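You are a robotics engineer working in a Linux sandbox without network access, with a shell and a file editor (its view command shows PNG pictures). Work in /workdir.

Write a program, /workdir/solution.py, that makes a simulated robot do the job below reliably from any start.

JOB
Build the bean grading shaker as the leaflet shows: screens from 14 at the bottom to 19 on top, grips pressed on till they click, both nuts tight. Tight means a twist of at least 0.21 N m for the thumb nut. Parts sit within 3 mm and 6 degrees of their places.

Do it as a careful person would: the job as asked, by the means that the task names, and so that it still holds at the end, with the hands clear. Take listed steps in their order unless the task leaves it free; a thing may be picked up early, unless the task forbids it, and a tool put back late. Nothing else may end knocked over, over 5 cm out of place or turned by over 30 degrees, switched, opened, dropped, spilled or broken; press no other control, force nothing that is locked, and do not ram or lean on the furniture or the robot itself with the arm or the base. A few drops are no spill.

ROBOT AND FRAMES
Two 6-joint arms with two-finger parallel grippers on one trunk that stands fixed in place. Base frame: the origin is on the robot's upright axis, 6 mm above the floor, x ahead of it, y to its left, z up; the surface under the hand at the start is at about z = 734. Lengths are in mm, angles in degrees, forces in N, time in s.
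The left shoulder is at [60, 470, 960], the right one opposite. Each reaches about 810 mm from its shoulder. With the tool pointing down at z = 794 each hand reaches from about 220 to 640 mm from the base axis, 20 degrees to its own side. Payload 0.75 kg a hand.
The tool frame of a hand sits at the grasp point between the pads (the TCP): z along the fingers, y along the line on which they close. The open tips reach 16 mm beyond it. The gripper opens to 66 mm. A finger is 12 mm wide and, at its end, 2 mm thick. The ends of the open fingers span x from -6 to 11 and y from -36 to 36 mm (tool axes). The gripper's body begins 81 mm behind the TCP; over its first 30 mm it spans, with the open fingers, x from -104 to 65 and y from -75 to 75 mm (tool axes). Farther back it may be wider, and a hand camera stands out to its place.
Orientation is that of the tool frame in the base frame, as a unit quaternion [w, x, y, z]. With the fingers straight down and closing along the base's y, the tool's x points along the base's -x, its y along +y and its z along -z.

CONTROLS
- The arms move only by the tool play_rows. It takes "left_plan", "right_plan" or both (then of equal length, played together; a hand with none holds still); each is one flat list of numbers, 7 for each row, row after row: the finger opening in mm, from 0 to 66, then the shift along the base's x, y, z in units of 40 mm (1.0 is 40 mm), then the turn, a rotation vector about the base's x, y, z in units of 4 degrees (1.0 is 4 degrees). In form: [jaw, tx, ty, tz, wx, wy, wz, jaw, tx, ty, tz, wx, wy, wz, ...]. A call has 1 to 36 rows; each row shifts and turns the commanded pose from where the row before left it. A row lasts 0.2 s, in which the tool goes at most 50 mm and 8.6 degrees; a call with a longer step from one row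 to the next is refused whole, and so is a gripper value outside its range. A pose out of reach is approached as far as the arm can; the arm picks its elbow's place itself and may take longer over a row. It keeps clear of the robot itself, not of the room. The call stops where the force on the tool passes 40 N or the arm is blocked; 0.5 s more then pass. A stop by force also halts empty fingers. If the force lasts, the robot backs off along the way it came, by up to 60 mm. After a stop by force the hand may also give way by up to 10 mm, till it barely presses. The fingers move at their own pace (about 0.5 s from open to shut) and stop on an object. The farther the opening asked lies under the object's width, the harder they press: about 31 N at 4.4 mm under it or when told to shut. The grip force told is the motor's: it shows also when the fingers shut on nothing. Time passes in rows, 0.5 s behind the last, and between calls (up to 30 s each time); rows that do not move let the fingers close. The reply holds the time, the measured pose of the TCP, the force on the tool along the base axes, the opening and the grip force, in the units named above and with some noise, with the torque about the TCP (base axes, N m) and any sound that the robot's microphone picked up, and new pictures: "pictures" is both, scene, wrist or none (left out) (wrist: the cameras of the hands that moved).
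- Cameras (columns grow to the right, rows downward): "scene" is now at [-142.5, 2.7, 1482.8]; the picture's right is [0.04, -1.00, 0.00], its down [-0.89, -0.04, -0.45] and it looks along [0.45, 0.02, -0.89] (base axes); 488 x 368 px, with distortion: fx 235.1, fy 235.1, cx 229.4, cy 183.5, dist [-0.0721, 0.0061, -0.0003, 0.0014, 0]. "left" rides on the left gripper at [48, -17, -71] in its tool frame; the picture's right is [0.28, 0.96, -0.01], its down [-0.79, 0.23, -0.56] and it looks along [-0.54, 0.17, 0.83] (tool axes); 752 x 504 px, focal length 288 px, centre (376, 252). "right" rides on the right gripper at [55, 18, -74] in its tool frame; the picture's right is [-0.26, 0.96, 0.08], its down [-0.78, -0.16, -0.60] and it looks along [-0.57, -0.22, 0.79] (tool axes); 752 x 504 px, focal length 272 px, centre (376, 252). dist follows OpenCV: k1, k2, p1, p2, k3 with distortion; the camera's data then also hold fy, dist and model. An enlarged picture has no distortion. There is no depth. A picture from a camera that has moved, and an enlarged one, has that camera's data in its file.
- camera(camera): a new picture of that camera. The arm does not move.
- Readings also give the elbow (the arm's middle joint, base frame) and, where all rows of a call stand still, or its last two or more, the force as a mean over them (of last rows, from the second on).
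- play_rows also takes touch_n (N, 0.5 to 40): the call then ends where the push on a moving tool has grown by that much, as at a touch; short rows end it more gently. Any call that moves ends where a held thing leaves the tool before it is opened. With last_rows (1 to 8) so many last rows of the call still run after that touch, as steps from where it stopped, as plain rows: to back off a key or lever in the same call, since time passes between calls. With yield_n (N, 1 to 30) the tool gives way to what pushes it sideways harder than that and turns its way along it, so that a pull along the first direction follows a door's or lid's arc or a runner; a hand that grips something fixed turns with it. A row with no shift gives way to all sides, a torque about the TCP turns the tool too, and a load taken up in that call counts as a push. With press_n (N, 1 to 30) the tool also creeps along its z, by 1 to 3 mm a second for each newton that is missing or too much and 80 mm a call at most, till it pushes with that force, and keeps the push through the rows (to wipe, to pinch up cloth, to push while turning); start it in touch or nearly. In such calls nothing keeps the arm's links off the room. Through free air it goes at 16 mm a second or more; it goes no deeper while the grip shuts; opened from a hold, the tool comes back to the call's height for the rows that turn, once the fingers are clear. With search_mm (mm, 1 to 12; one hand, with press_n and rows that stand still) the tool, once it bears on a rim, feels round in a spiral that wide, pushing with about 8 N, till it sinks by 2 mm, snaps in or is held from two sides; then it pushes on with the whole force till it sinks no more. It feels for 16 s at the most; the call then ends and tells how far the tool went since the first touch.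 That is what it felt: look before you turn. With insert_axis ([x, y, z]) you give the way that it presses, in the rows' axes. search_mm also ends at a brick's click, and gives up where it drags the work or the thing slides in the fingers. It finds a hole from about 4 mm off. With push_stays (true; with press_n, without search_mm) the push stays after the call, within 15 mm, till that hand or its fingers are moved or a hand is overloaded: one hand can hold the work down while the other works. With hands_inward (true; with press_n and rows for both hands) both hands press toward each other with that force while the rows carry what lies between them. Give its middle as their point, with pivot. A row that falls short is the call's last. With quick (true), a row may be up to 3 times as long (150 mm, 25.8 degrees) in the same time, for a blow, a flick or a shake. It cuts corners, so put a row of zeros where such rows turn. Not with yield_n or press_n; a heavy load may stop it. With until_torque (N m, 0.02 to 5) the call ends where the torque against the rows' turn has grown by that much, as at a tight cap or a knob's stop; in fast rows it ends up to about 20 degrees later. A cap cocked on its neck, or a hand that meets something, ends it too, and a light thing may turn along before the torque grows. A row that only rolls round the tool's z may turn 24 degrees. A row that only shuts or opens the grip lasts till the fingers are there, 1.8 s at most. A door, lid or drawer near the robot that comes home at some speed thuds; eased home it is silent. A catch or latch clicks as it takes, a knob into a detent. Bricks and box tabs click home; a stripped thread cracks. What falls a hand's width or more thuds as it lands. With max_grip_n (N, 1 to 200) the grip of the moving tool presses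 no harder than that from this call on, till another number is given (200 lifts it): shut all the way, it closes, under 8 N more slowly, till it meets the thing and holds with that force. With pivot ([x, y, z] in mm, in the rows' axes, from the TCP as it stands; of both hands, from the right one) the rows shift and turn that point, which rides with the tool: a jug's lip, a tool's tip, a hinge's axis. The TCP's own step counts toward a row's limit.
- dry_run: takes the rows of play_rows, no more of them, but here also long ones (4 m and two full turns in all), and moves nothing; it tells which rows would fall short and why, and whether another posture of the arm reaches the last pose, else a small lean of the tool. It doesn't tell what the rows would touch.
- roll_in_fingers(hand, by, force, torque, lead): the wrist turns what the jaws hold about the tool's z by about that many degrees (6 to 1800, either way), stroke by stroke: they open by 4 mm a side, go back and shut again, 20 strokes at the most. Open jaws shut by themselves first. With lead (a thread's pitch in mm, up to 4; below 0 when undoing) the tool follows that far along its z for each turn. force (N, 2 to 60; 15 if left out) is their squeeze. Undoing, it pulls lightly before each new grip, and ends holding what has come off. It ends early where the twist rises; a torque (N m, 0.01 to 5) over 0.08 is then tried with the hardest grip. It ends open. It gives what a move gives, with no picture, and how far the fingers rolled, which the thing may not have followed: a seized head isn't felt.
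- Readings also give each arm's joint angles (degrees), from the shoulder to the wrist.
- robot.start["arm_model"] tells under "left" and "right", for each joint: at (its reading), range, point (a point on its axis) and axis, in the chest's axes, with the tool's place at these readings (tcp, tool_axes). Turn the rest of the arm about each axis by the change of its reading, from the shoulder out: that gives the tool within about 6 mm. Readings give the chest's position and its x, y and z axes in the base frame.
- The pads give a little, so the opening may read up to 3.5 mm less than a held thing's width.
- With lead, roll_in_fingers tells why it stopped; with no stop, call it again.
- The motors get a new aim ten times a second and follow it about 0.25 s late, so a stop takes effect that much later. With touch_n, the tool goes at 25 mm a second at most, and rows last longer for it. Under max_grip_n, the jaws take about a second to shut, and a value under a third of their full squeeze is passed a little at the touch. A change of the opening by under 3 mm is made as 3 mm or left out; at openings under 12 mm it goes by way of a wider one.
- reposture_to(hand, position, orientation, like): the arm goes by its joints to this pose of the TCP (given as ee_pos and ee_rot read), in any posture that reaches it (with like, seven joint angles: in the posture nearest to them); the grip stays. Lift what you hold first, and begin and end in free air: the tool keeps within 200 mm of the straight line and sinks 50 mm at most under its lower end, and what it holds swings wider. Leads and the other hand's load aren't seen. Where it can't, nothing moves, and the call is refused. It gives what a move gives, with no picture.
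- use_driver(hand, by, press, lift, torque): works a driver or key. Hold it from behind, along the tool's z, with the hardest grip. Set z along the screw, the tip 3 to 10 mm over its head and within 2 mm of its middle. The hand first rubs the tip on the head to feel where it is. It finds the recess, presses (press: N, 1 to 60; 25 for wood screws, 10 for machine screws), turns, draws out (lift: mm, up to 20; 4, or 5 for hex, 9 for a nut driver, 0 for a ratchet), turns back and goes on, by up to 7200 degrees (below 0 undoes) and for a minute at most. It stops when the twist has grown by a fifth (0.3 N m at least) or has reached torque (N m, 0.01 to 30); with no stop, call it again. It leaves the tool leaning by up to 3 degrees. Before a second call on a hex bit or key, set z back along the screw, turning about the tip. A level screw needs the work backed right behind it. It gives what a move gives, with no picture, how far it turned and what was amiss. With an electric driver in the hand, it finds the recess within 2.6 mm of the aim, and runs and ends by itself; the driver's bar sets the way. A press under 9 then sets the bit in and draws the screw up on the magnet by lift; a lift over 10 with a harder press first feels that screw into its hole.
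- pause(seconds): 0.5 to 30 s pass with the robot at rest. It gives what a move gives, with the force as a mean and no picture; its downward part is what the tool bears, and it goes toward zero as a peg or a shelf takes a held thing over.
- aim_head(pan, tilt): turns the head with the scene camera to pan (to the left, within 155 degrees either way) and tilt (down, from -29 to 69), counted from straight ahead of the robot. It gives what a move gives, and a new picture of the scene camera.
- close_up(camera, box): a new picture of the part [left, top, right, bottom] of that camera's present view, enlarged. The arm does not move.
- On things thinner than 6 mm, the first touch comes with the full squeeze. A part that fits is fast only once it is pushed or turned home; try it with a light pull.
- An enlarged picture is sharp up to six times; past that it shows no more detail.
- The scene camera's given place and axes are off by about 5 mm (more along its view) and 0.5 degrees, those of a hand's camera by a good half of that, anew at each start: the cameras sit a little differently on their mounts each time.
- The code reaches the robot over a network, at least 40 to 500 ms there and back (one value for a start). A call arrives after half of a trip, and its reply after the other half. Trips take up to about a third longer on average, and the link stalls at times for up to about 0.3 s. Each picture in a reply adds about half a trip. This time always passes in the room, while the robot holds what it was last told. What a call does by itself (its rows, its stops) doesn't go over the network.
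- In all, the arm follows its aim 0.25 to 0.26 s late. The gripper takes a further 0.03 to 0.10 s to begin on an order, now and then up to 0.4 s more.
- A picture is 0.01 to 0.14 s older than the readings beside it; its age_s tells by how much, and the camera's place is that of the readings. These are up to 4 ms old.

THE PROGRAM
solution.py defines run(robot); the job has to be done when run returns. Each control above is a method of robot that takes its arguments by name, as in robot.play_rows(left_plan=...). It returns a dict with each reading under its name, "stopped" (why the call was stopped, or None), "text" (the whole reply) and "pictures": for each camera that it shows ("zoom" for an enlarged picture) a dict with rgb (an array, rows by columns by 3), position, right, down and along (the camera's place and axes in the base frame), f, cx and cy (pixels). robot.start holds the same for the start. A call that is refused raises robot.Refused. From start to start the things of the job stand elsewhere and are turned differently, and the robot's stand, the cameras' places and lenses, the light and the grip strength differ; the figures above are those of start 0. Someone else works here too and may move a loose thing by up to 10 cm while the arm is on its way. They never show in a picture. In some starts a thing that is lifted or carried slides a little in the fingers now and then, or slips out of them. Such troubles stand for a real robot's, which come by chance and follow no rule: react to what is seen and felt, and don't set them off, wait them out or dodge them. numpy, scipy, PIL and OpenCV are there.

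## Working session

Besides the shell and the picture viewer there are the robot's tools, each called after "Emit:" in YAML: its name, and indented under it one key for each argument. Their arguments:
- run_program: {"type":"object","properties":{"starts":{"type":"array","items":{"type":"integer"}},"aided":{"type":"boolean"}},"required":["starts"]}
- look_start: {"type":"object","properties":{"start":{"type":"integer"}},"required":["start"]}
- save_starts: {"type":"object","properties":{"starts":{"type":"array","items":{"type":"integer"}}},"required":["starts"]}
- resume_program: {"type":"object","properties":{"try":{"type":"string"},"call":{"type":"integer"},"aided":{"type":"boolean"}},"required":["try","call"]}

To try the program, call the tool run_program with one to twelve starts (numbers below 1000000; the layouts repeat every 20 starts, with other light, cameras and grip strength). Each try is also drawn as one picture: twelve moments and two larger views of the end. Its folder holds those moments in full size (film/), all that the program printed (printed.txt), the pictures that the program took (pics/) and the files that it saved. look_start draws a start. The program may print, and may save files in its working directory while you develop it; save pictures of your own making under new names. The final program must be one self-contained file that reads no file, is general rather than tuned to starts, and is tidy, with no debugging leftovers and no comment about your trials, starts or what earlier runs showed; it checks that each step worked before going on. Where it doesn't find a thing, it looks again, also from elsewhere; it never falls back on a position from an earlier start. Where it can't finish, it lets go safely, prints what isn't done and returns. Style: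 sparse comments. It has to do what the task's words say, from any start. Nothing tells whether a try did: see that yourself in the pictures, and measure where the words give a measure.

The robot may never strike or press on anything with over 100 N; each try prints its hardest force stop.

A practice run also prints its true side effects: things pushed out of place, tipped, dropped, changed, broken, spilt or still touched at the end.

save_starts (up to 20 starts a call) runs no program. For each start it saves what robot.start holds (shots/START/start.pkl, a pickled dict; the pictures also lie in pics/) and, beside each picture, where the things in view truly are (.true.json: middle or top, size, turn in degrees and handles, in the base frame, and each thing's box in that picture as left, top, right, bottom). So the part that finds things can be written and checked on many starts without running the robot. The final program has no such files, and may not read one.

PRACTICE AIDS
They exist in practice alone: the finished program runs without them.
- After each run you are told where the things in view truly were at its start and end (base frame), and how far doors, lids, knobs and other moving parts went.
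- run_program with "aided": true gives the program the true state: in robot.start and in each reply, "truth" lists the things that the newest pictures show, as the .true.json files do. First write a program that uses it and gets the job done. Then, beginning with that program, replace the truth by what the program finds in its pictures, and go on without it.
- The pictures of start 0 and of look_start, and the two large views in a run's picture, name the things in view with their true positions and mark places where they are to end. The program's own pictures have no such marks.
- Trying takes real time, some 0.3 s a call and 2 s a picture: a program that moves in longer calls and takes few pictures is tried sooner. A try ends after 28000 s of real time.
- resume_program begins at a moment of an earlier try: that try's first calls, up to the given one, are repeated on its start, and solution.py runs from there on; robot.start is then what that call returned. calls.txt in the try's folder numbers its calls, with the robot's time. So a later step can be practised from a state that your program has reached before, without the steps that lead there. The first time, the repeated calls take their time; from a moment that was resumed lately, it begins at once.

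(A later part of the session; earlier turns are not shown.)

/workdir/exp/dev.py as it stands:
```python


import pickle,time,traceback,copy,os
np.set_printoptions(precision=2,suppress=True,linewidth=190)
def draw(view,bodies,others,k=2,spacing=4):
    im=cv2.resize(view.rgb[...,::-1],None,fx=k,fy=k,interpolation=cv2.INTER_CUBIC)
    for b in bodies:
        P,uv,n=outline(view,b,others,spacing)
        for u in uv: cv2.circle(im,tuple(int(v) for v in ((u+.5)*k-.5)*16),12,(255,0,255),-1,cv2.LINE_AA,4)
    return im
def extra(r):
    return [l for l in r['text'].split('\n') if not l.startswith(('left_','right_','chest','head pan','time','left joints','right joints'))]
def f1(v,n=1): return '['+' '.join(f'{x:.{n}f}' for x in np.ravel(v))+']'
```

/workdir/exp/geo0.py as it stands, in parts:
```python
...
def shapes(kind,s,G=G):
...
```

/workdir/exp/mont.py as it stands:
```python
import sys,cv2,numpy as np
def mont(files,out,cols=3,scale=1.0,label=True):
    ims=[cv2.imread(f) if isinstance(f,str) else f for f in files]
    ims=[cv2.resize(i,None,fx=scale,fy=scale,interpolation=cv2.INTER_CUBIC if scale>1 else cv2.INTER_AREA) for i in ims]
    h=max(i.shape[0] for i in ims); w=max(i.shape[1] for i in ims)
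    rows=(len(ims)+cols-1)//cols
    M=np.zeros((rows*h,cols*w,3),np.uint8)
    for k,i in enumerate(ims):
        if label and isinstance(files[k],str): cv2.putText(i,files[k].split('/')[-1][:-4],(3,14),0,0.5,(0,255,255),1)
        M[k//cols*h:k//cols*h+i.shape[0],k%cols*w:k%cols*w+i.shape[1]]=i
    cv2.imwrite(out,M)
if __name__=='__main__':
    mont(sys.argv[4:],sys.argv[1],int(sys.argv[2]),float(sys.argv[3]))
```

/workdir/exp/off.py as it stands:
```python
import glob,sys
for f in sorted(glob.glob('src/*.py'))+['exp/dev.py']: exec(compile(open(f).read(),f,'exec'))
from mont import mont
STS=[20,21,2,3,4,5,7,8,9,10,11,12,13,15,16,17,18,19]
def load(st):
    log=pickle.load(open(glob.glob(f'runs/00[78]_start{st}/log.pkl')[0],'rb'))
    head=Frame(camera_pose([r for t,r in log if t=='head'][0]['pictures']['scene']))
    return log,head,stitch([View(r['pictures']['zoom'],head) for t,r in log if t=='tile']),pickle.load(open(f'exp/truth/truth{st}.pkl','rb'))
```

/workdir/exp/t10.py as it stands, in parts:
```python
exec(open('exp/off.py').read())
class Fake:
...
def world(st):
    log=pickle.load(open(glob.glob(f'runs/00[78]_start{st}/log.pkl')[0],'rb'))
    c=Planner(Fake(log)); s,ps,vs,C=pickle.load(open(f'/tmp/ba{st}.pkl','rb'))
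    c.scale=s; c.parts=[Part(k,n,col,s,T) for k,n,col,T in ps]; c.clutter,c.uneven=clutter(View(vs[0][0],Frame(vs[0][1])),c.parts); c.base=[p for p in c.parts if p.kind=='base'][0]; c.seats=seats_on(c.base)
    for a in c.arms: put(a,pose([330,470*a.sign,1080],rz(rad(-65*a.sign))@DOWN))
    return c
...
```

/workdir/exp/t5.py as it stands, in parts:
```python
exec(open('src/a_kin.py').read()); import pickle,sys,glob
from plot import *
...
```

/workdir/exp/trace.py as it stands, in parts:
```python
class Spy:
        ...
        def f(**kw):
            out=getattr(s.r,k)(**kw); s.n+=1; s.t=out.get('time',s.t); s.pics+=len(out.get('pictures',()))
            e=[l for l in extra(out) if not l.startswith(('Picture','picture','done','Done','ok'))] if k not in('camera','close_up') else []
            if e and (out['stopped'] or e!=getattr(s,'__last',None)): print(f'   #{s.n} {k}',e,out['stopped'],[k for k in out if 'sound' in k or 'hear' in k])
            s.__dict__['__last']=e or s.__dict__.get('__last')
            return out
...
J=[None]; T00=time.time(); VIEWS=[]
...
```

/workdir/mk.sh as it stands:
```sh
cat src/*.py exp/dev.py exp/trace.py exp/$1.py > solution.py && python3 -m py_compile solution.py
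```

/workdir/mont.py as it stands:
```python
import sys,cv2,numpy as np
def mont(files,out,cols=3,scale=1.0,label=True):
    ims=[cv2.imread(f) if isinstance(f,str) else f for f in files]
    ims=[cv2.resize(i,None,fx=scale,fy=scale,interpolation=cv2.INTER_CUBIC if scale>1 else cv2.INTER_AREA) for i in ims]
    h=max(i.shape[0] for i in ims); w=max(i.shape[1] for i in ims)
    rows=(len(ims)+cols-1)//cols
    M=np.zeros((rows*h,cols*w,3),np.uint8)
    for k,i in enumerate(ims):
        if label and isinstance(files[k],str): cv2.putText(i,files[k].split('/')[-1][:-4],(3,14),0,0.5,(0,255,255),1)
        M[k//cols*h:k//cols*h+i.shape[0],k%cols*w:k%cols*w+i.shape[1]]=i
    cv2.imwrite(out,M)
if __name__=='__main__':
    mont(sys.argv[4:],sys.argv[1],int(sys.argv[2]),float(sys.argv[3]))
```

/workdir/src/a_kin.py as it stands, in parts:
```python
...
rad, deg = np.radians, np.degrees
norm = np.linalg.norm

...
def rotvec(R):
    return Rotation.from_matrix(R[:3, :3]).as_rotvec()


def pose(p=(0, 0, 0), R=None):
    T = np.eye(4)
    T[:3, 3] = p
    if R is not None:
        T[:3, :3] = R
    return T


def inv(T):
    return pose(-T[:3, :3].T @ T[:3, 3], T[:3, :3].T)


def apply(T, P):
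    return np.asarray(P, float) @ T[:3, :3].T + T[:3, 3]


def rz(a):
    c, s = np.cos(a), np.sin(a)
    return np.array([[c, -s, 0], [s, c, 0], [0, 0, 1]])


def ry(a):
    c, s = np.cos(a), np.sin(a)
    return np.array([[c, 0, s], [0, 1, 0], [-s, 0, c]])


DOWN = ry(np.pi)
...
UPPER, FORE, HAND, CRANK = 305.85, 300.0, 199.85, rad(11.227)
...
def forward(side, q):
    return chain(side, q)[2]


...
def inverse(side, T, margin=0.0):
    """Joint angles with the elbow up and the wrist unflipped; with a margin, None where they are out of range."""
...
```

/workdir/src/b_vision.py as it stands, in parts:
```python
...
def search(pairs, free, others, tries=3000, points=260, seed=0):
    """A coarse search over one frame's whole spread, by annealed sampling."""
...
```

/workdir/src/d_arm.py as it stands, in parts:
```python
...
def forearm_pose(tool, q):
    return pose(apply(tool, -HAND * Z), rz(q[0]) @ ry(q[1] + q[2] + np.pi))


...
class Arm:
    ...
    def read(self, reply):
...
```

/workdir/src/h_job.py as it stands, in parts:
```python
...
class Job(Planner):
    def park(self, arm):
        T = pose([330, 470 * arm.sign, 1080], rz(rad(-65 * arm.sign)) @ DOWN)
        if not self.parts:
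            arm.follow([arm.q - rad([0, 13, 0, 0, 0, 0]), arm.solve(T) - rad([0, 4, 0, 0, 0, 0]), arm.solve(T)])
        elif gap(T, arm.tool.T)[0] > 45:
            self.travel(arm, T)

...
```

```bash
cd /workdir; grep -v "see 0.9\|see 1.0" runs/017_start7/printed.txt | head -48 | cut -c1-230; echo; sed -n '/STEP 0/,/STEP 4/p' runs/017_start21/printed.txt | grep -v "see.*\]$" | cut -c1-170 | grep -v "push 0"
```

```text
#35 t86 w82 survey 16 scale 1.0249 [6, 6]
[-0.3 -0.1 -0.1 -0.3 -0.1 1.5 0.0 -0.0 -0.0 0.3 -0.1 -0.0] [-1.5 0.6 3.3] [9.6 -4.3 3.5]
[-0.4 -0.6 0.2 -1.3 1.7 3.2 0.0 0.0 0.2 -0.3 -0.3 -0.1] [0.7 -1.0 0.5] [11.2 0.2 6.4]
#35 t86 w82 ==== STEP 0 grip pics 19 base [433.2 32.3 738.0]
#35 t86 w83 PICK grip [418.6 337.3 750.7] left lean 64
#41 t96 w89   settle 3 [0.0 -0.1 0.5][-0.0 -0.1 0.0] q [-12 40 93 -11 65 -24] b [-0.0 0.3 -0.1 0.0 0.1 0.1]
#42 t98 w90   shut 30.0 32.8
#57 t118 w111   settle 6 [-0.2 -0.2 -0.6][0.2 0.4 0.2] q [-21 39 109 -95 55 142] b [-0.1 0.0 0.1 0.1 0.1 0.3]
#58 t119 w112   push 0 miss [0.5 -0.3 2.3][-0.1 -0.1 -0.1] F [-10 4 7] M [0.35 -0.02 0.10] t6 -0.01 w 30.0
#59 t120 w114   push 0 miss [0.0 -0.5 3.4][-0.4 -0.2 -0.0] F [-6 4 6] M [-0.10 0.05 -0.18] t6 0.03 w 30.0
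#60 t122 w115   push 0 miss [0.3 -0.6 3.7][-0.4 -0.4 -0.1] F [-10 6 10] M [0.32 0.00 0.09] t6 -0.03 w 30.0
#63 t123 w118   push 5 miss [0.1 0.2 1.7][0.1 -0.1 -0.0] F [-10 5 14] M [0.02 0.08 -0.05] t6 -0.05 w 30.0
   #64 play_rows ['heard: snap'] None ['heard']
#64 t124 w120   push 10 miss [0.1 0.9 0.4][0.4 -0.4 -0.1] F [-6 6 19] M [-0.45 0.33 -0.18] t6 -0.24 w 30.0
#65 t125 w121   push 0 miss [0.0 0.9 -0.5][0.2 -0.4 -0.0] F [-8 6 6] M [0.27 -0.08 0.21] t6 -0.01 w 30.0
#70 t130 w125   see 0.84 tool [0.7 -0.3 0.1][-0.0 0.1 -0.1] part [-0.1 -1.2 -0.2][-2.1 -0.2 -0.0] base [0.1 0.1] SEAT [0.1 0.4 -0.3] [-0.6 -0.6]
#70 t130 w125 ==== STEP 1 grip pics 28 base [433.7 32.4 738.0]
#70 t130 w125 PICK grip [332.3 -298.9 750.7] right lean 48
   #72 play_rows ["right hand out of reach, approached as far as the arm can: row 18 (row 18: the arm would meet the robot's body; short by 11.0 mm and 3.0 degrees)"] None []
   #74 play_rows ["right hand out of reach, approached as far as the arm can: row 3 (row 3: the arm would meet the robot's body; short by 4.0 mm and 1.0 degrees)"] None []
   #75 play_rows ["right hand out of reach, approached as far as the arm can: row 8 (row 8: the arm would meet the robot's body; short by 4.0 mm and 1.0 degrees)"] None []
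   #79 play_rows ["right hand out of reach, approached as far as the arm can: row 8 (row 8: the arm would meet the robot's body; short by 3.0 mm and 1.0 degrees)"] None []
   #80 play_rows ["right hand out of reach, approached as far as the arm can: row 7 (row 7: the arm would meet the robot's body; short by 13.0 mm and 3.0 degrees)"] None []
#82 t163 w145   settle 3 [53.3 -41.0 77.5][1.5 -7.0 -24.9] q [51 8 147 -79 38 -37] b [2.1 2.0 2.1 -2.1 -2.0 2.0]
#83 t164 w146   shut 0.0 22.8
TROUBLE the grip is not between the fingers
#83 t164 w146 ==== STEP 2 catch pan pics 29 base [433.7 33.5 738.0]
#83 t164 w147 PICK catch pan [295.8 -179.0 738.0] left lean -40
#89 t181 w159   settle 1 [0.7 0.2 0.4][-0.0 -0.1 0.1] q [-73 57 63 41 31 118] b [-0.1 0.2 -0.0 -0.2 -0.1 0.0]
#90 t182 w161   shut 2.4 32.9
   #91 play_rows ['stopped in row 6 (left hand): the held thing left the tool; the commanded pose is now the measured one'] stopped in row 6 (left hand): the held thing left the tool; the commanded pose is now the measured one []
TROUBLE stopped in row 6 (left hand): the held thing left the tool; the commanded pose is now the measured one
#93 t188 w166 ==== STEP 3 screen 14 pics 30 base [433.9 33.7 738.0]
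#93 t188 w167 PICK screen 14 [508.6 221.3 738.0] left lean 0
   #94 play_rows ['right hand out of reach, approached as far as the arm can: row 1 (row 1: joint 5 at its end (1 is at the shoulder); short by 22.0 mm and 5.0 degrees)'] None []
#105 t210 w183   settle 3 [-5.1 3.8 3.0][1.1 1.5 0.8] q [-33 39 90 1 53 36] b [1.0 1.3 2.0 -1.8 -2.3 2.0]
#106 t211 w184   shut 2.4 33.0
   #109 play_rows ['stopped in row 7 (left hand): the held thing left the tool; the commanded pose is now the measured one'] stopped in row 7 (left hand): the held thing left the tool; the commanded pose is now the measured one []
TROUBLE stopped in row 7 (left hand): the held thing left the tool; the commanded pose is now the measured one
#111 t219 w193 ==== STEP 4 screen 15 pics 32 base [432.9 31.2 738.0]
#111 t219 w194 PICK screen 15 [461.0 -291.7 738.0] right lean -44
   #113 play_rows ['right hand out of reach, approached as far as the arm can: row 1 (row 1: joint 5 at its end (1 is at the shoulder); short by 22.0 mm and 6.0 degrees)'] None []
   #115 play_rows ['right hand out of reach, approached as far as the arm can: row 1 (row 1: joint 5 at its end (1 is at the shoulder); short by 21.0 mm and 5.0 degrees)'] None []
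#124 t288 w236   settle 3 [-28.1 -82.3 163.0][-4.0 -11.1 41.6] q [4 19 96 16 93 14] b [3.0 3.0 3.0 0.4 -3.0 3.0]
#125 t289 w237   shut 0.0 25.5
#127 t295 w242   see 0.63 tool [-0.5 0.2 -0.3][-0.1 0.1 0.1] part [-10.5 -12.7 -9.0][4.3 6.6 -0.0] base [0.7 1.3]
   #128 play_rows ['right hand out of reach, approached as far as the arm can: row 6 (row 6: joint 5 at its end (1 is at the shoulder); short by 27.0 mm and 6.0 degrees)'] None []
#130 t298 w245   see 0.44 tool [0.1 0.3 -1.0][0.0 -0.2 -0.1] part [-2.4 -4.5 -1.9][-9.8 -0.1 0.0] base [-0.2 -0.2]

#35 t97 w85 ==== STEP 0 grip pics 19 base [433.6 -23.6 738.0]
#35 t97 w86 PICK grip [300.9 362.7 750.0] left lean 48
#39 t107 w91   settle 1 [0.5 -0.6 0.6][-0.1 -0.3 -0.1] q [-40 37 109 17 70 17] b [0.0 0.1 -0.0 -0.1 -0.0 0.1]
#40 t108 w92   shut 28.0 28.0
#51 t126 w112   settle 2 [-0.0 -0.2 -0.5][0.1 -0.1 0.1] q [-31 48 75 -54 68 115] b [0.0 0.1 -0.0 0.2 -0.2 0.0]
#57 t134 w121   push 5 miss [-0.0 0.4 0.8][-0.0 -0.2 -0.1] F [-7 7 12] M [-0.06 0.49 -0.27] t6 -0.13 w 28.0
   #58 play_rows ['heard: snap'] None ['heard']
#58 t135 w122   push 10 miss [0.0 1.2 -0.6][0.5 -0.3 -0.3] F [0 5 18] M [-0.01 0.35 -0.27] t6 -0.05 w 28.0
#64 t141 w128 ==== STEP 1 grip pics 28 base [434.1 -23.7 738.0]
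#64 t141 w130 PICK grip [349.2 -356.4 750.0] right lean -104
#69 t157 w139   settle 1 [-0.4 -0.6 0.4][0.0 0.1 0.1] q [23 27 123 -5 51 -4] b [-0.0 0.2 -0.1 -0.1 0.1 -0.0]
#70 t158 w140   shut 28.0 28.1
#79 t175 w157 PICK grip [370.1 -339.0 750.0] right lean 44
#83 t187 w166   settle 1 [-0.0 0.2 0.6][0.2 0.1 -0.0] q [-6 33 121 48 54 31] b [0.0 0.1 0.0 0.1 -0.1 -0.2]
#84 t188 w167   shut 28.0 27.7
#95 t209 w192   settle 2 [0.1 -0.1 -0.5][-0.1 0.2 -0.2] q [29 34 101 62 44 -111] b [-0.0 0.2 -0.0 -0.1 0.0 -0.1]
#101 t216 w203   push 5 miss [-0.0 -0.1 1.3][-0.0 -0.2 0.2] F [-1 -3 12] M [0.14 0.45 0.17] t6 0.18 w 28.0
#102 t218 w204   push 10 miss [0.0 -0.1 1.1][0.0 -0.2 0.2] F [-1 -3 18] M [0.23 0.45 0.20] t6 0.16 w 28.0
#103 t219 w206   push 15 miss [-0.2 -0.3 0.2][-0.3 -0.3 0.2] F [-4 -3 23] M [0.21 0.56 0.27] t6 0.18 w 28.0
#109 t225 w213 ==== STEP 2 catch pan pics 41 base [434.5 -23.5 738.0]
#109 t225 w214 PICK catch pan [367.4 -207.6 738.0] right lean -40
#113 t238 w221   settle 1 [0.5 -0.3 0.6][-0.1 -0.5 0.3] q [62 35 112 -45 61 -34] b [-0.1 0.1 -0.0 0.2 0.0 -0.3]
#114 t240 w223   shut 2.1 28.3
#125 t257 w244   settle 3 [-0.1 -0.0 0.1][0.1 -0.0 -0.1] q [65 51 69 -44 72 -70] b [0.0 0.1 -0.3 0.2 0.1 -0.1]
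#135 t268 w260   settle 3 [0.0 -0.1 0.0][-0.1 -0.1 0.1] q [65 50 72 -47 69 -66] b [-0.0 -0.1 -0.1 0.2 0.1 0.0]
#145 t281 w275 ==== STEP 3 screen 14 pics 54 base [434.5 -23.4 738.0]
#145 t281 w276 PICK screen 14 [553.6 181.7 738.0] left lean -40
#150 t299 w286   settle 1 [0.1 -0.8 1.2][-0.1 -0.1 -0.2] q [-17 54 70 -44 70 -62] b [0.0 0.2 -0.1 0.3 0.0 -0.2]
#151 t301 w287   shut 2.1 27.7
#162 t329 w319   settle 2 [0.3 -0.1 0.3][0.2 -0.2 -0.1] q [-65 53 61 42 48 107] b [0.0 0.1 -0.1 -0.2 0.1 0.3]
#172 t341 w337 ==== STEP 4 screen 15 pics 63 base [432.8 -25.8 746.6]
```

```bash
cd /workdir && python3 - <<'EOF'
s=open('src/a_kin.py').read()
s=s.replace("""def inv(T):
    return pose(-T[:3, :3].T @ T[:3, 3], T[:3, :3].T)


""","").replace("norm = np.linalg.norm","norm, inv = np.linalg.norm, np.linalg.inv")
open('src/a_kin.py','w').write(s)
EOF
cat > exp/e9.py <<'EOF'
def run(robot):
    c=J[0]=Job(Spy(robot))
    for a in c.arms: c.park(a)
    rng=np.random.default_rng(int(robot.start['left_ee_pos'][0]*10)); log=[]
    while len(log)<350 and time.time()-T00<420:
        a=c.arms[len(log)%2]
        R=rz(rng.uniform(0,7))@ry(-rad(rng.uniform(-50,58)))@DOWN; p=np.array([420,a.sign*rng.uniform(-120,600),rng.choice([750,780,830,900,1000])])
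        Ts=[pose(p-X*12*k,R) for k in range(24)]; qs=[inverse(a.side,T,4) for T in Ts]
        n=next((k for k,q in enumerate(qs) if q is None),24)
        if n<10: continue
        P=[forward(a.side,q) for q in np.linspace(a.q,qs[0],9)[1:]]+Ts[1:n]; rows=[]; A=a.aim
        for T in P: rows+=[40,*(T[:3,3]-A[:3,3])/40,*deg(rotvec(T[:3,:3]@A[:3,:3].T))/4]; A=T
        r=robot.dry_run(**{a.side+'_plan':[float(v) for v in rows]})
        log.append((a.side,P,r['text']))
        if len(log)<4: print({k:v for k,v in r.items()})
    pickle.dump(log,open('dry.pkl','wb')); print(len(log))
EOF
sh mk.sh e9; python3 mont.py /tmp/m.png 2 1 runs/017_start7/o0086.jpg runs/017_start7/o0108.jpg 2>&1 | tail -1; ls runs/017_start7 | grep jpg | tr '\n' ' '
```

```text
o0037.jpg o0044.jpg o0046.jpg o0051.jpg o0062.jpg o0070.jpg o0073.jpg o0086.jpg o0096.jpg o0108.jpg o0114.jpg o0127.jpg o0130.jpg 
```

Emit:
run_program:
  starts: [7]
  aided: true

```text
start 7: the program ran to its end; ended at 31 s after 354 calls; force stops 0; side effects: none; picture: runs/018_start7/film.png
truly, at the start (base frame, mm): catch pan middle [288.0, -174.0, 749.0], turned -90.0 degrees; blue grading screen middle [497.0, 228.0, 749.0], turned -119.0 degrees; red grading screen middle [454.0, -285.0, 749.0], turned -100.0 degrees; yellow grading screen middle [690.0, 180.0, 749.0], turned 173.0 degrees; green grading screen middle [554.0, 19.0, 749.0], turned -87.0 degrees; black grading screen middle [535.0, 341.0, 749.0], turned -106.0 degrees; white grading screen middle [553.0, -193.0, 749.0], turned -104.0 degrees; shaker lid middle [355.0, 267.0, 747.0], turned -81.0 degrees; clamp bar middle [308.0, 62.0, 745.0], turned -95.0 degrees; rubber buffer middle [617.0, 391.0, 739.0], turned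 98.0 degrees; rubber buffer middle [438.0, -133.0, 739.0], turned -173.0 degrees; thumb nut middle [627.0, 321.0, 739.0], turned 121.0 degrees; shaker grip middle [429.0, 351.0, 746.0], turned -163.0 degrees; thumb nut middle [563.0, -306.0, 739.0], turned 128.0 degrees; shaker grip middle [302.0, -294.0, 746.0], turned 3.0 degrees; shaker base middle [423.0, 39.0, 875.0], turned -97.0 degrees
truly, at the end (base frame, mm): catch pan middle [288.0, -174.0, 749.0], turned -90.0 degrees; blue grading screen middle [497.0, 228.0, 749.0], turned -119.0 degrees; red grading screen middle [454.0, -285.0, 749.0], turned -100.0 degrees; yellow grading screen middle [690.0, 180.0, 749.0], turned 173.0 degrees; green grading screen middle [554.0, 19.0, 749.0], turned -87.0 degrees; black grading screen middle [535.0, 341.0, 749.0], turned -106.0 degrees; white grading screen middle [553.0, -193.0, 749.0], turned -104.0 degrees; shaker lid middle [355.0, 267.0, 747.0], turned -81.0 degrees; clamp bar middle [308.0, 62.0, 745.0], turned -95.0 degrees; rubber buffer middle [617.0, 391.0, 739.0], turned 98.0 degrees; rubber buffer middle [438.0, -133.0, 739.0], turned -173.0 degrees; thumb nut middle [627.0, 321.0, 739.0], turned 121.0 degrees; shaker grip middle [429.0, 351.0, 746.0], turned -163.0 degrees; thumb nut middle [563.0, -306.0, 739.0], turned 128.0 degrees; shaker grip middle [302.0, -294.0, 746.0], turned 3.0 degrees; stirring paddle middle [365.0, 505.0, 755.0], turned -102.0 degrees
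w': -102.0, 'tilt': 0, 'foot_top_z': [731.0, 780.0]}], 'pictures': {}}
{'stopped': None, 'text': 'every row is in reach', 'every row is in reach': '', 'truth': [{'name': 'catch pan', 'centre': [288.0, -174.0, 749.0], 'size': [99.0, 99.0, 36.0], 'yaw': -90.0, 'tilt': 0, 'foot_top_z': [731.0, 767.0]}, {'name': 'blue grading screen', 'centre': [497.0, 228.0, 749.0], 'size': [99.0, 99.0, 36.0], 'yaw': -119.0, 'tilt': 0, 'foot_top_z': [731.0, 767.0]}, {'name': 'red grading screen', 'centre': [454.0, -285.0, 749.0], 'size': [99.0, 99.0, 36.0], 'yaw': -100.0, 'tilt': 0, 'foot_top_z': [731.0, 767.0]}, {'name': 'yellow grading screen', 'centre': [690.0, 180.0, 749.0], 'size': [99.0, 99.0, 36.0], 'yaw': 173.0, 'tilt': 0, 'foot_top_z': [731.0, 767.0]}, {'name': 'green grading screen', 'centre': [554.0, 19.0, 749.0], 'size': [99.0, 99.0, 36.0], 'yaw': -87.0, 'tilt': 0, 'foot_top_z': [731.0, 767.0]}, {'name': 'black grading screen', 'centre': [535.0, 341.0, 749.0], 'size': [99.0, 99.0, 36.0], 'yaw': -106.0, 'tilt': 0, 'foot_top_z': [731.0, 767.0]}, {'name': 'white grading screen', 'centre': [553.0, -193.0, 749.0], 'size': [99.0, 99.0, 36.0], 'yaw': -104.0, 'tilt': 0, 'foot_top_z': [731.0, 767.0]}, {'name': 'shaker lid', 'centre': [355.0, 267.0, 747.0], 'size': [99.0, 99.0, 32.0], 'yaw': -81.0, 'tilt': 0, 'foot_top_z': [731.0, 763.0]}, {'name': 'clamp bar', 'centre': [308.0, 62.0, 745.0], 'size': [168.0, 26.0, 14.0], 'yaw': -95.0, 'tilt': 0, 'foot_top_z': [739.0, 752.0]}, {'name': 'rubber buffer', 'centre': [617.0, 391.0, 739.0], 'size': [22.0, 22.0, 16.0], 'yaw': 98.0, 'tilt': 0, 'foot_top_z': [731.0, 747.0]}, {'name': 'rubber buffer', 'centre': [438.0, -133.0, 739.0], 'size': [22.0, 22.0, 16.0], 'yaw': -173.0, 'tilt': 0, 'foot_top_z': [731.0, 747.0]}, {'name': 'thumb nut', 'centre':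 [627.0, 321.0, 739.0], 'size': [28.0, 28.0, 16.0], 'yaw': 121.0, 'tilt': 0, 'foot_top_z': [731.0, 747.0]}, {'name': 'shaker grip', 'centre': [429.0, 351.0, 746.0], 'size': [32.0, 32.0, 49.0], 'yaw': -163.0, 'tilt': 84, 'foot_top_z': [728.0, 764.0]}, {'name': 'thumb nut', 'centre': [563.0, -306.0, 739.0], 'size': [28.0, 28.0, 16.0], 'yaw': 128.0, 'tilt': 0, 'foot_top_z': [731.0, 747.0]}, {'name': 'shaker grip', 'centre': [302.0, -294.0, 746.0], 'size': [32.0, 32.0, 49.0], 'yaw': 3.0, 'tilt': 84, 'foot_top_z': [728.0, 764.0]}, {'name': 'stirring paddle', 'centre': [365.0, 505.0, 755.0], 'size': [35.0, 29.0, 49.0], 'yaw': -102.0, 'tilt': 0, 'foot_top_z': [731.0, 780.0]}], 'pictures': {}}
350
```

```bash
cd /workdir && cat > exp/t12.py <<'EOF'
exec(open('exp/off.py').read())
import re,collections
log=pickle.load(open('runs/018_start7/dry.pkl','rb'))
print(collections.Counter(re.sub(r'[-\d.]+(, [\d]+)*','N',t)[:110] for _,_,t in log).most_common(8))
print([t for _,_,t in log if 'body' in t][:2])
rows=[];good=[]
for side,P,t in log:
    m=re.search(r'row (\d+): the arm would meet',t); f=re.search(r'rows? (\d+)',t)
    n=int(f.group(1))-1 if f else len(P)
    good+=[(side,T) for T in P[7:n]]
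    if m and int(m.group(1))-1==n: rows.append((side,P[n],n))
pickle.dump((rows,good),open('/tmp/body.pkl','wb'))
out=[]
for side,T,n in rows:
    g=[1,1 if side=='left' else -1,1]; q=inverse(side,T,None)
    out.append(np.r_[apply(T,-HAND*Z)*g,T[:3,3]*g,apply(T,[-120,0,-125])*g,deg(q[1:3]),n])
out=np.array(out); print(len(out)); print(out[np.argsort(out[:,1])][::3].round().astype(int))
EOF
python3 exp/t12.py
```

```text
[('every row is in reach', 125), ("left hand would fall short: row N (row N: the arm would meet the robot's body; short by N mm and N degrees; no", 114), ("right hand would fall short: row N (row N: the arm would meet the robot's body; short by N mm and N degrees; n", 111)]
["left hand would fall short: row 24, 25, 26, 27, 28, 29, 30, 31 (row 24: the arm would meet the robot's body; short by 12.0 mm and 0.0 degrees; no clear posture reaches the last pose from here)", "right hand would fall short: row 25, 26, 27, 28, 29, 30 (row 25: the arm would meet the robot's body; short by 12.0 mm and 0.0 degrees; no clear posture reaches the last pose from here)"]
225
[[ 197  -69  973  324  -11  830  166  -83  835   54   58   15]
 [ 171  -34  876  324  -57  750  303  -54  922   58   72   15]
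 [ 202  -12  998  216 -119  830  194   48  870   41   79   24]
 [ 206    0  994  216  114  830  202  -55  864   40   82   24]
 [ 244   15  952  252  117  780  239  -50  826   44   83   21]
 [ 139   28  966  228  145  830  222  137 1003   36   96   23]
 [ 196   31  968  240  -19  780  287  -73  938   38   92   22]
 [ 170   39  959  240   94  780  281  126  945   37   97   22]
 [ 243   47  949  228   64  750  317  -36  860   40   92   23]
 [ 218   51  962  228  134  780  208  -26  844   37   96   23]
 [ 200   56 1030  204   59  830  105  -14  952   27   97   25]
 [ 189   65  916  336   60  780  163   65  777   40  101   14]
 [ 208   76  934  324   24  780  167   95  799   37  103   15]
 [ 211   82  961  252  156  780  174   15  842   33  104   21]
 [ 272   90 1007  180   84  830  131   80  996   29   99   27]
 [ 212  100  910  300  181  750  174   65  778   38  108   17]
 [ 224  107  949  240  111  750  345  139  885   32  109   22]
 [ 210  120  936  264  233  780  190   78  803   32  113   20]
 [ 179  129  857  348  124  750  306  125  918   44  115   13]
 [ 202  138  924  276  255  780  184  109  786   32  118   19]
 [ 233  143 1026  204  114  830  139   49  977   18  115   25]
 [ 228  147  937  252  269  780  219  100  803   30  117   21]
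 [ 162  156  899  288  255  780  265  237  951   34  124   18]
 [ 191  159  961  300  263  830  175  143  822   23  123   17]
 [ 220  163  976  216   26  830  216   24 1003   22  121   24]
 [ 265  176  892  240  340  780  245  304  949   37  117   22]
 [ 192  188 1014  216  261  830  167  110  899   11  128   24]
 [ 234  200  980  228  195  780  147  113  910   18  127   23]
 [ 171  210 1027  204  196  830  291  157  975    5  134   25]
 [ 219  213  942  336  212  780  166  213  811   23  131   14]
 [ 128  216  910  276  180  780  259  184  952   27  139   19]
 [ 224  219  980  216  216  780  330  268  899   16  132   24]
 [ 233  223  882  252  373  750  250  358  923   35  129   21]
 [ 158  226  947  264  256  780  294  265  950   19  140   20]
 [ 201  240 1026  216  277  830  163  144  928    3  137   24]
 [ 222  275  979  204  278  780   97  294  915   10  142   25]
 [ 186  282  974  228  304  780   98  237  873    9  147   23]
 [ 169  286 1069  180  392  900  184  427 1070  -14  145   27]
 [ 220  297  990  216  417  830  215  438 1002    6  145   24]
 [ 150  300  935  276  295  780  290  295  953   17  154   19]
 [ 181  313  963  240  366  780  285  406  942    8  153   22]
 [ 235  316  979  216  308  780  117  268  916    8  146   24]
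 [ 229  323  978  204  316  780  334  353  889    7  148   25]
 [ 269  334  936  216  284  750  168  238  910   20  142   24]
 [ 240  338  949  228  339  750  355  328  867   15  148   23]
 [ 249  343  974  228  385  780  189  463  930    9  147   23]
 [ 240  350  979  228  336  780  157  255  916    6  149   23]
 [ 173  355 1074  192  452  900  160  289  949  -26  153   26]
 [ 290  358  941  216  266  780  202  248  952   19  141   24]
 [ 235  366  950  228  372  750  319  285  869   13  152   23]
 [ 147  372 1099  168  380  900   45  329 1010  -38  155   28]
 [ 257  391  969  192  389  780  119  386  937    8  150   26]
 [ 290  395  942  216  486  780  201  505  952   18  144   24]
 [  97  406 1091  156  400  900  233  393 1055  -55  162   29]
 [ 283  425 1059  168  388  900  331  440  927   -9  143   28]
 [ 172  434 1100  180  437  900  286  481 1030  -42  156   27]
 [ 221  440 1084  168  382  900  127  337 1062  -27  152   28]
 [ 249  451 1006  204  367  830  283  512  883   -4  154   25]
 [ 256  459 1021  204  429  830  336  504  913   -7  152   25]
 [ 314  464  886  168  455  750  341  466  747   32  139   28]
 [ 188  469 1027  216  446  830  290  386  975  -23  164   24]
 [ 226  474  952  216  316  830  218  342 1001   10  159   24]
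 [ 196  482 1016  228  416  830  160  558  902  -17  163   23]
 [ 192  493 1100  192  488  900  197  611 1022  -37  154   26]
 [ 310  501  886  204  400  750  330  519  747   32  140   25]
 [ 236  510 1026  204  486  830  130  430  976  -11  154   25]
 [ 167  542 1049  204  414  900  155  580  913  -29  161   25]
 [ 272  551  974  204  431  830  204  431 1003    9  147   25]
 [ 256  555  976  228  580  780  334  487  880    7  150   23]
 [ 186  576 1021  228  534  830  283  479  985  -13  158   23]
 [ 206  589  979  192  589  780  321  589  896    3  155   26]
 [ 198  610  896  312  535  750  168  630  759   28  151   16]
 [ 160  635 1003  216  553  830  123  690  878   -3  153   24]
 [ 227  655  940  252  597  750  282  529  906   19  143   21]
 [ 151  687 1043  180  551  900  180  552 1073   -5  143   27]]
```

```bash
cd /workdir && cat > exp/t13.py <<'EOF'
__name__='x'; exec(open('exp/t10.py').read())
c=world(7); rows,good=pickle.load(open('/tmp/body.pkl','rb'))
def pts(side,T):
    a=c.arms[side=='right']; q=inverse(side,T,None)
    P=[apply(T,s.corners) for s in a.tool.shapes]+[apply(forearm_pose(T,q),a.forearm.shapes[0].corners)]+[apply(T,f.shapes[0].corners+sg*20*Y) for f,sg in zip(a.fingers,(-1,1))]
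    P=np.vstack(P); P[:,1]=abs(P[:,1]); return P
B=np.array([pts(s,T) for s,T,n in rows]); G=np.array([pts(s,T) for s,T in good]); G=G[G[...,0].min(1)<230]
def dist(P,p):
    x0,z1,r,zt,r2,zt2,cx=p
    d1=np.maximum(P[...,0]-x0,P[...,2]-z1)
    rr=np.hypot(P[...,0]-cx,P[...,1]-470)
    return np.minimum(d1,np.minimum(np.maximum(rr-r,P[...,2]-zt),np.maximum(rr-r2,P[...,2]-zt2))).min(1)
from scipy.optimize import differential_evolution
def cost(p): return np.sum(dist(B,p).clip(0,30))*4+np.sum((-dist(G,p)).clip(0,30))
r=differential_evolution(cost,[(100,220),(800,1000),(60,180),(850,1100),(60,180),(800,950),(59,61)],seed=0,maxiter=60,popsize=8)
print(r.x,r.fun,np.sort(dist(B,r.x))[-12:],np.percentile(dist(B,r.x),[5,25,50,75]),np.sum(dist(G,r.x)<0),len(G))
for i in np.argsort(dist(B,r.x))[-6:]:
    s,T,n=rows[i]; print(T[:3,3],apply(T,-HAND*Z),deg(inverse(s,T,None)).round())
EOF
OPENBLAS_NUM_THREADS=1 python3 exp/t13.py; sed -n '/^72 /,/^76 /p' runs/017_start7/moves.txt | cut -c1-260
```

```text
[170.77 855.28 124.06 884.23  70.34 946.21  59.49] 2214.5272220100146 [ 6.72  7.22  7.65  8.    8.76  9.42  9.86 10.01 10.19 11.33 37.03 38.75] [-21.83 -11.84  -6.11  -0.32] 182 3947
[216.   460.26 900.  ] [ 192.62  625.3  1010.25] [ 50.  -3. 151. -39.  80. 156.]
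[ 216.  -252.1  830. ] [ 257.28 -328.99 1009.79] [  36.    3.  143.   43.   39. -118.]
[ 216.   -394.85  830.  ] [ 244.6  -300.76 1003.98] [ 43.   5. 142. -17.  61. 161.]
[ 204.  -249.5  780. ] [ 292.17 -297.8   952.72] [  37.   20.  134.   39.   47. -147.]
[ 192.    434.62 1000.  ] [  40.83  365.08 1110.68] [-100.  -46.  156.   45.  106. -127.]
[ 144.    462.27 1000.  ] [ 105.76  580.06 1156.85] [ 67. -46. 147. -25. 109. -43.]
72 -1 1 - -0.3 -17.93 105.563 1.811 90.552 -68.97 -0.3 -17.93 105.563 1.811 90.552 -68.97 59.562 6.423 153.253 -90.338 27.898 -39.41 59.638 6.276 153.509 -90.584 27.991 -39.306 55.369 4.516 149.853 -82.955 32.739 -42.163 -0.043 -0.12 0.014 -0.039 0.144 -0.068 
74 -1 1 - 55.369 4.516 149.853 -82.955 32.739 -42.163 58.643 12.943 152.694 -101.138 29.505 -25.866 59.453 15.369 153.11 -106.222 29.291 -21.351 59.752 15.407 153.636 -106.657 29.197 -20.993 52.802 6.43 147.825 -82.874 35.25 -38.559 0.167 0.09 0.224 -0.249 -0.
75 -1 1 - 52.802 6.43 147.825 -82.874 35.25 -38.559 58.359 13.554 152.526 -101.699 29.871 -24.76 59.453 15.369 153.11 -106.222 29.291 -21.351 59.945 15.622 153.847 -106.885 28.984 -20.781 52.44 6.259 147.444 -82.248 35.582 -38.67 0.377 0.3 0.434 -0.459 -0.276 
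76 -1 1 - 52.44 6.259 147.444 -82.248 35.582 -38.67 58.297 13.496 152.49 -101.55 29.904 -24.819 59.453 15.369 153.11 -106.222 29.291 -21.351 60.185 15.819 154.057 -107.056 28.781 -20.585 52.637 6.396 147.533 -81.953 35.719 -38.977 0.587 0.51 0.644 -0.669 -0.48
```

```bash
cd /workdir && cat >> exp/t13.py <<'EOF'
EOF
python3 - <<'EOF'
s=open('/workdir/exp/t13.py').read()
s=s[:s.index('from scipy.opt')]+'''
for p in ([175,865,135,900,110,1100,60],[175,865,130,900,100,1100,60],[175,865,135,1000,115,1200,60]):
    print(np.sort(dist(B,p))[-8:],np.sum(dist(G,p)<0))
    print(dist(np.array([pts('right',forward('right',rad(q))) for q in ([55.4,4.5,149.9,-83,32.7,-42.2],[52.4,6.3,147.4,-82.2,35.6,-38.7])]),p))
'''
exec(s)
EOF
python3 mont.py /tmp/m.png 2 1 runs/017_start7/o0086.jpg runs/017_start7/o0108.jpg
```

```text
[0.29 0.46 0.47 0.83 1.23 2.99 4.53 7.09] 754
[-25.55 -15.62]
[0.29 0.46 0.47 0.83 1.23 2.99 4.53 7.09] 650
[-25.55 -15.62]
[-0.14  0.29  0.46  0.83  1.23  2.99  4.53  7.09] 1111
[-25.55 -15.62]
```

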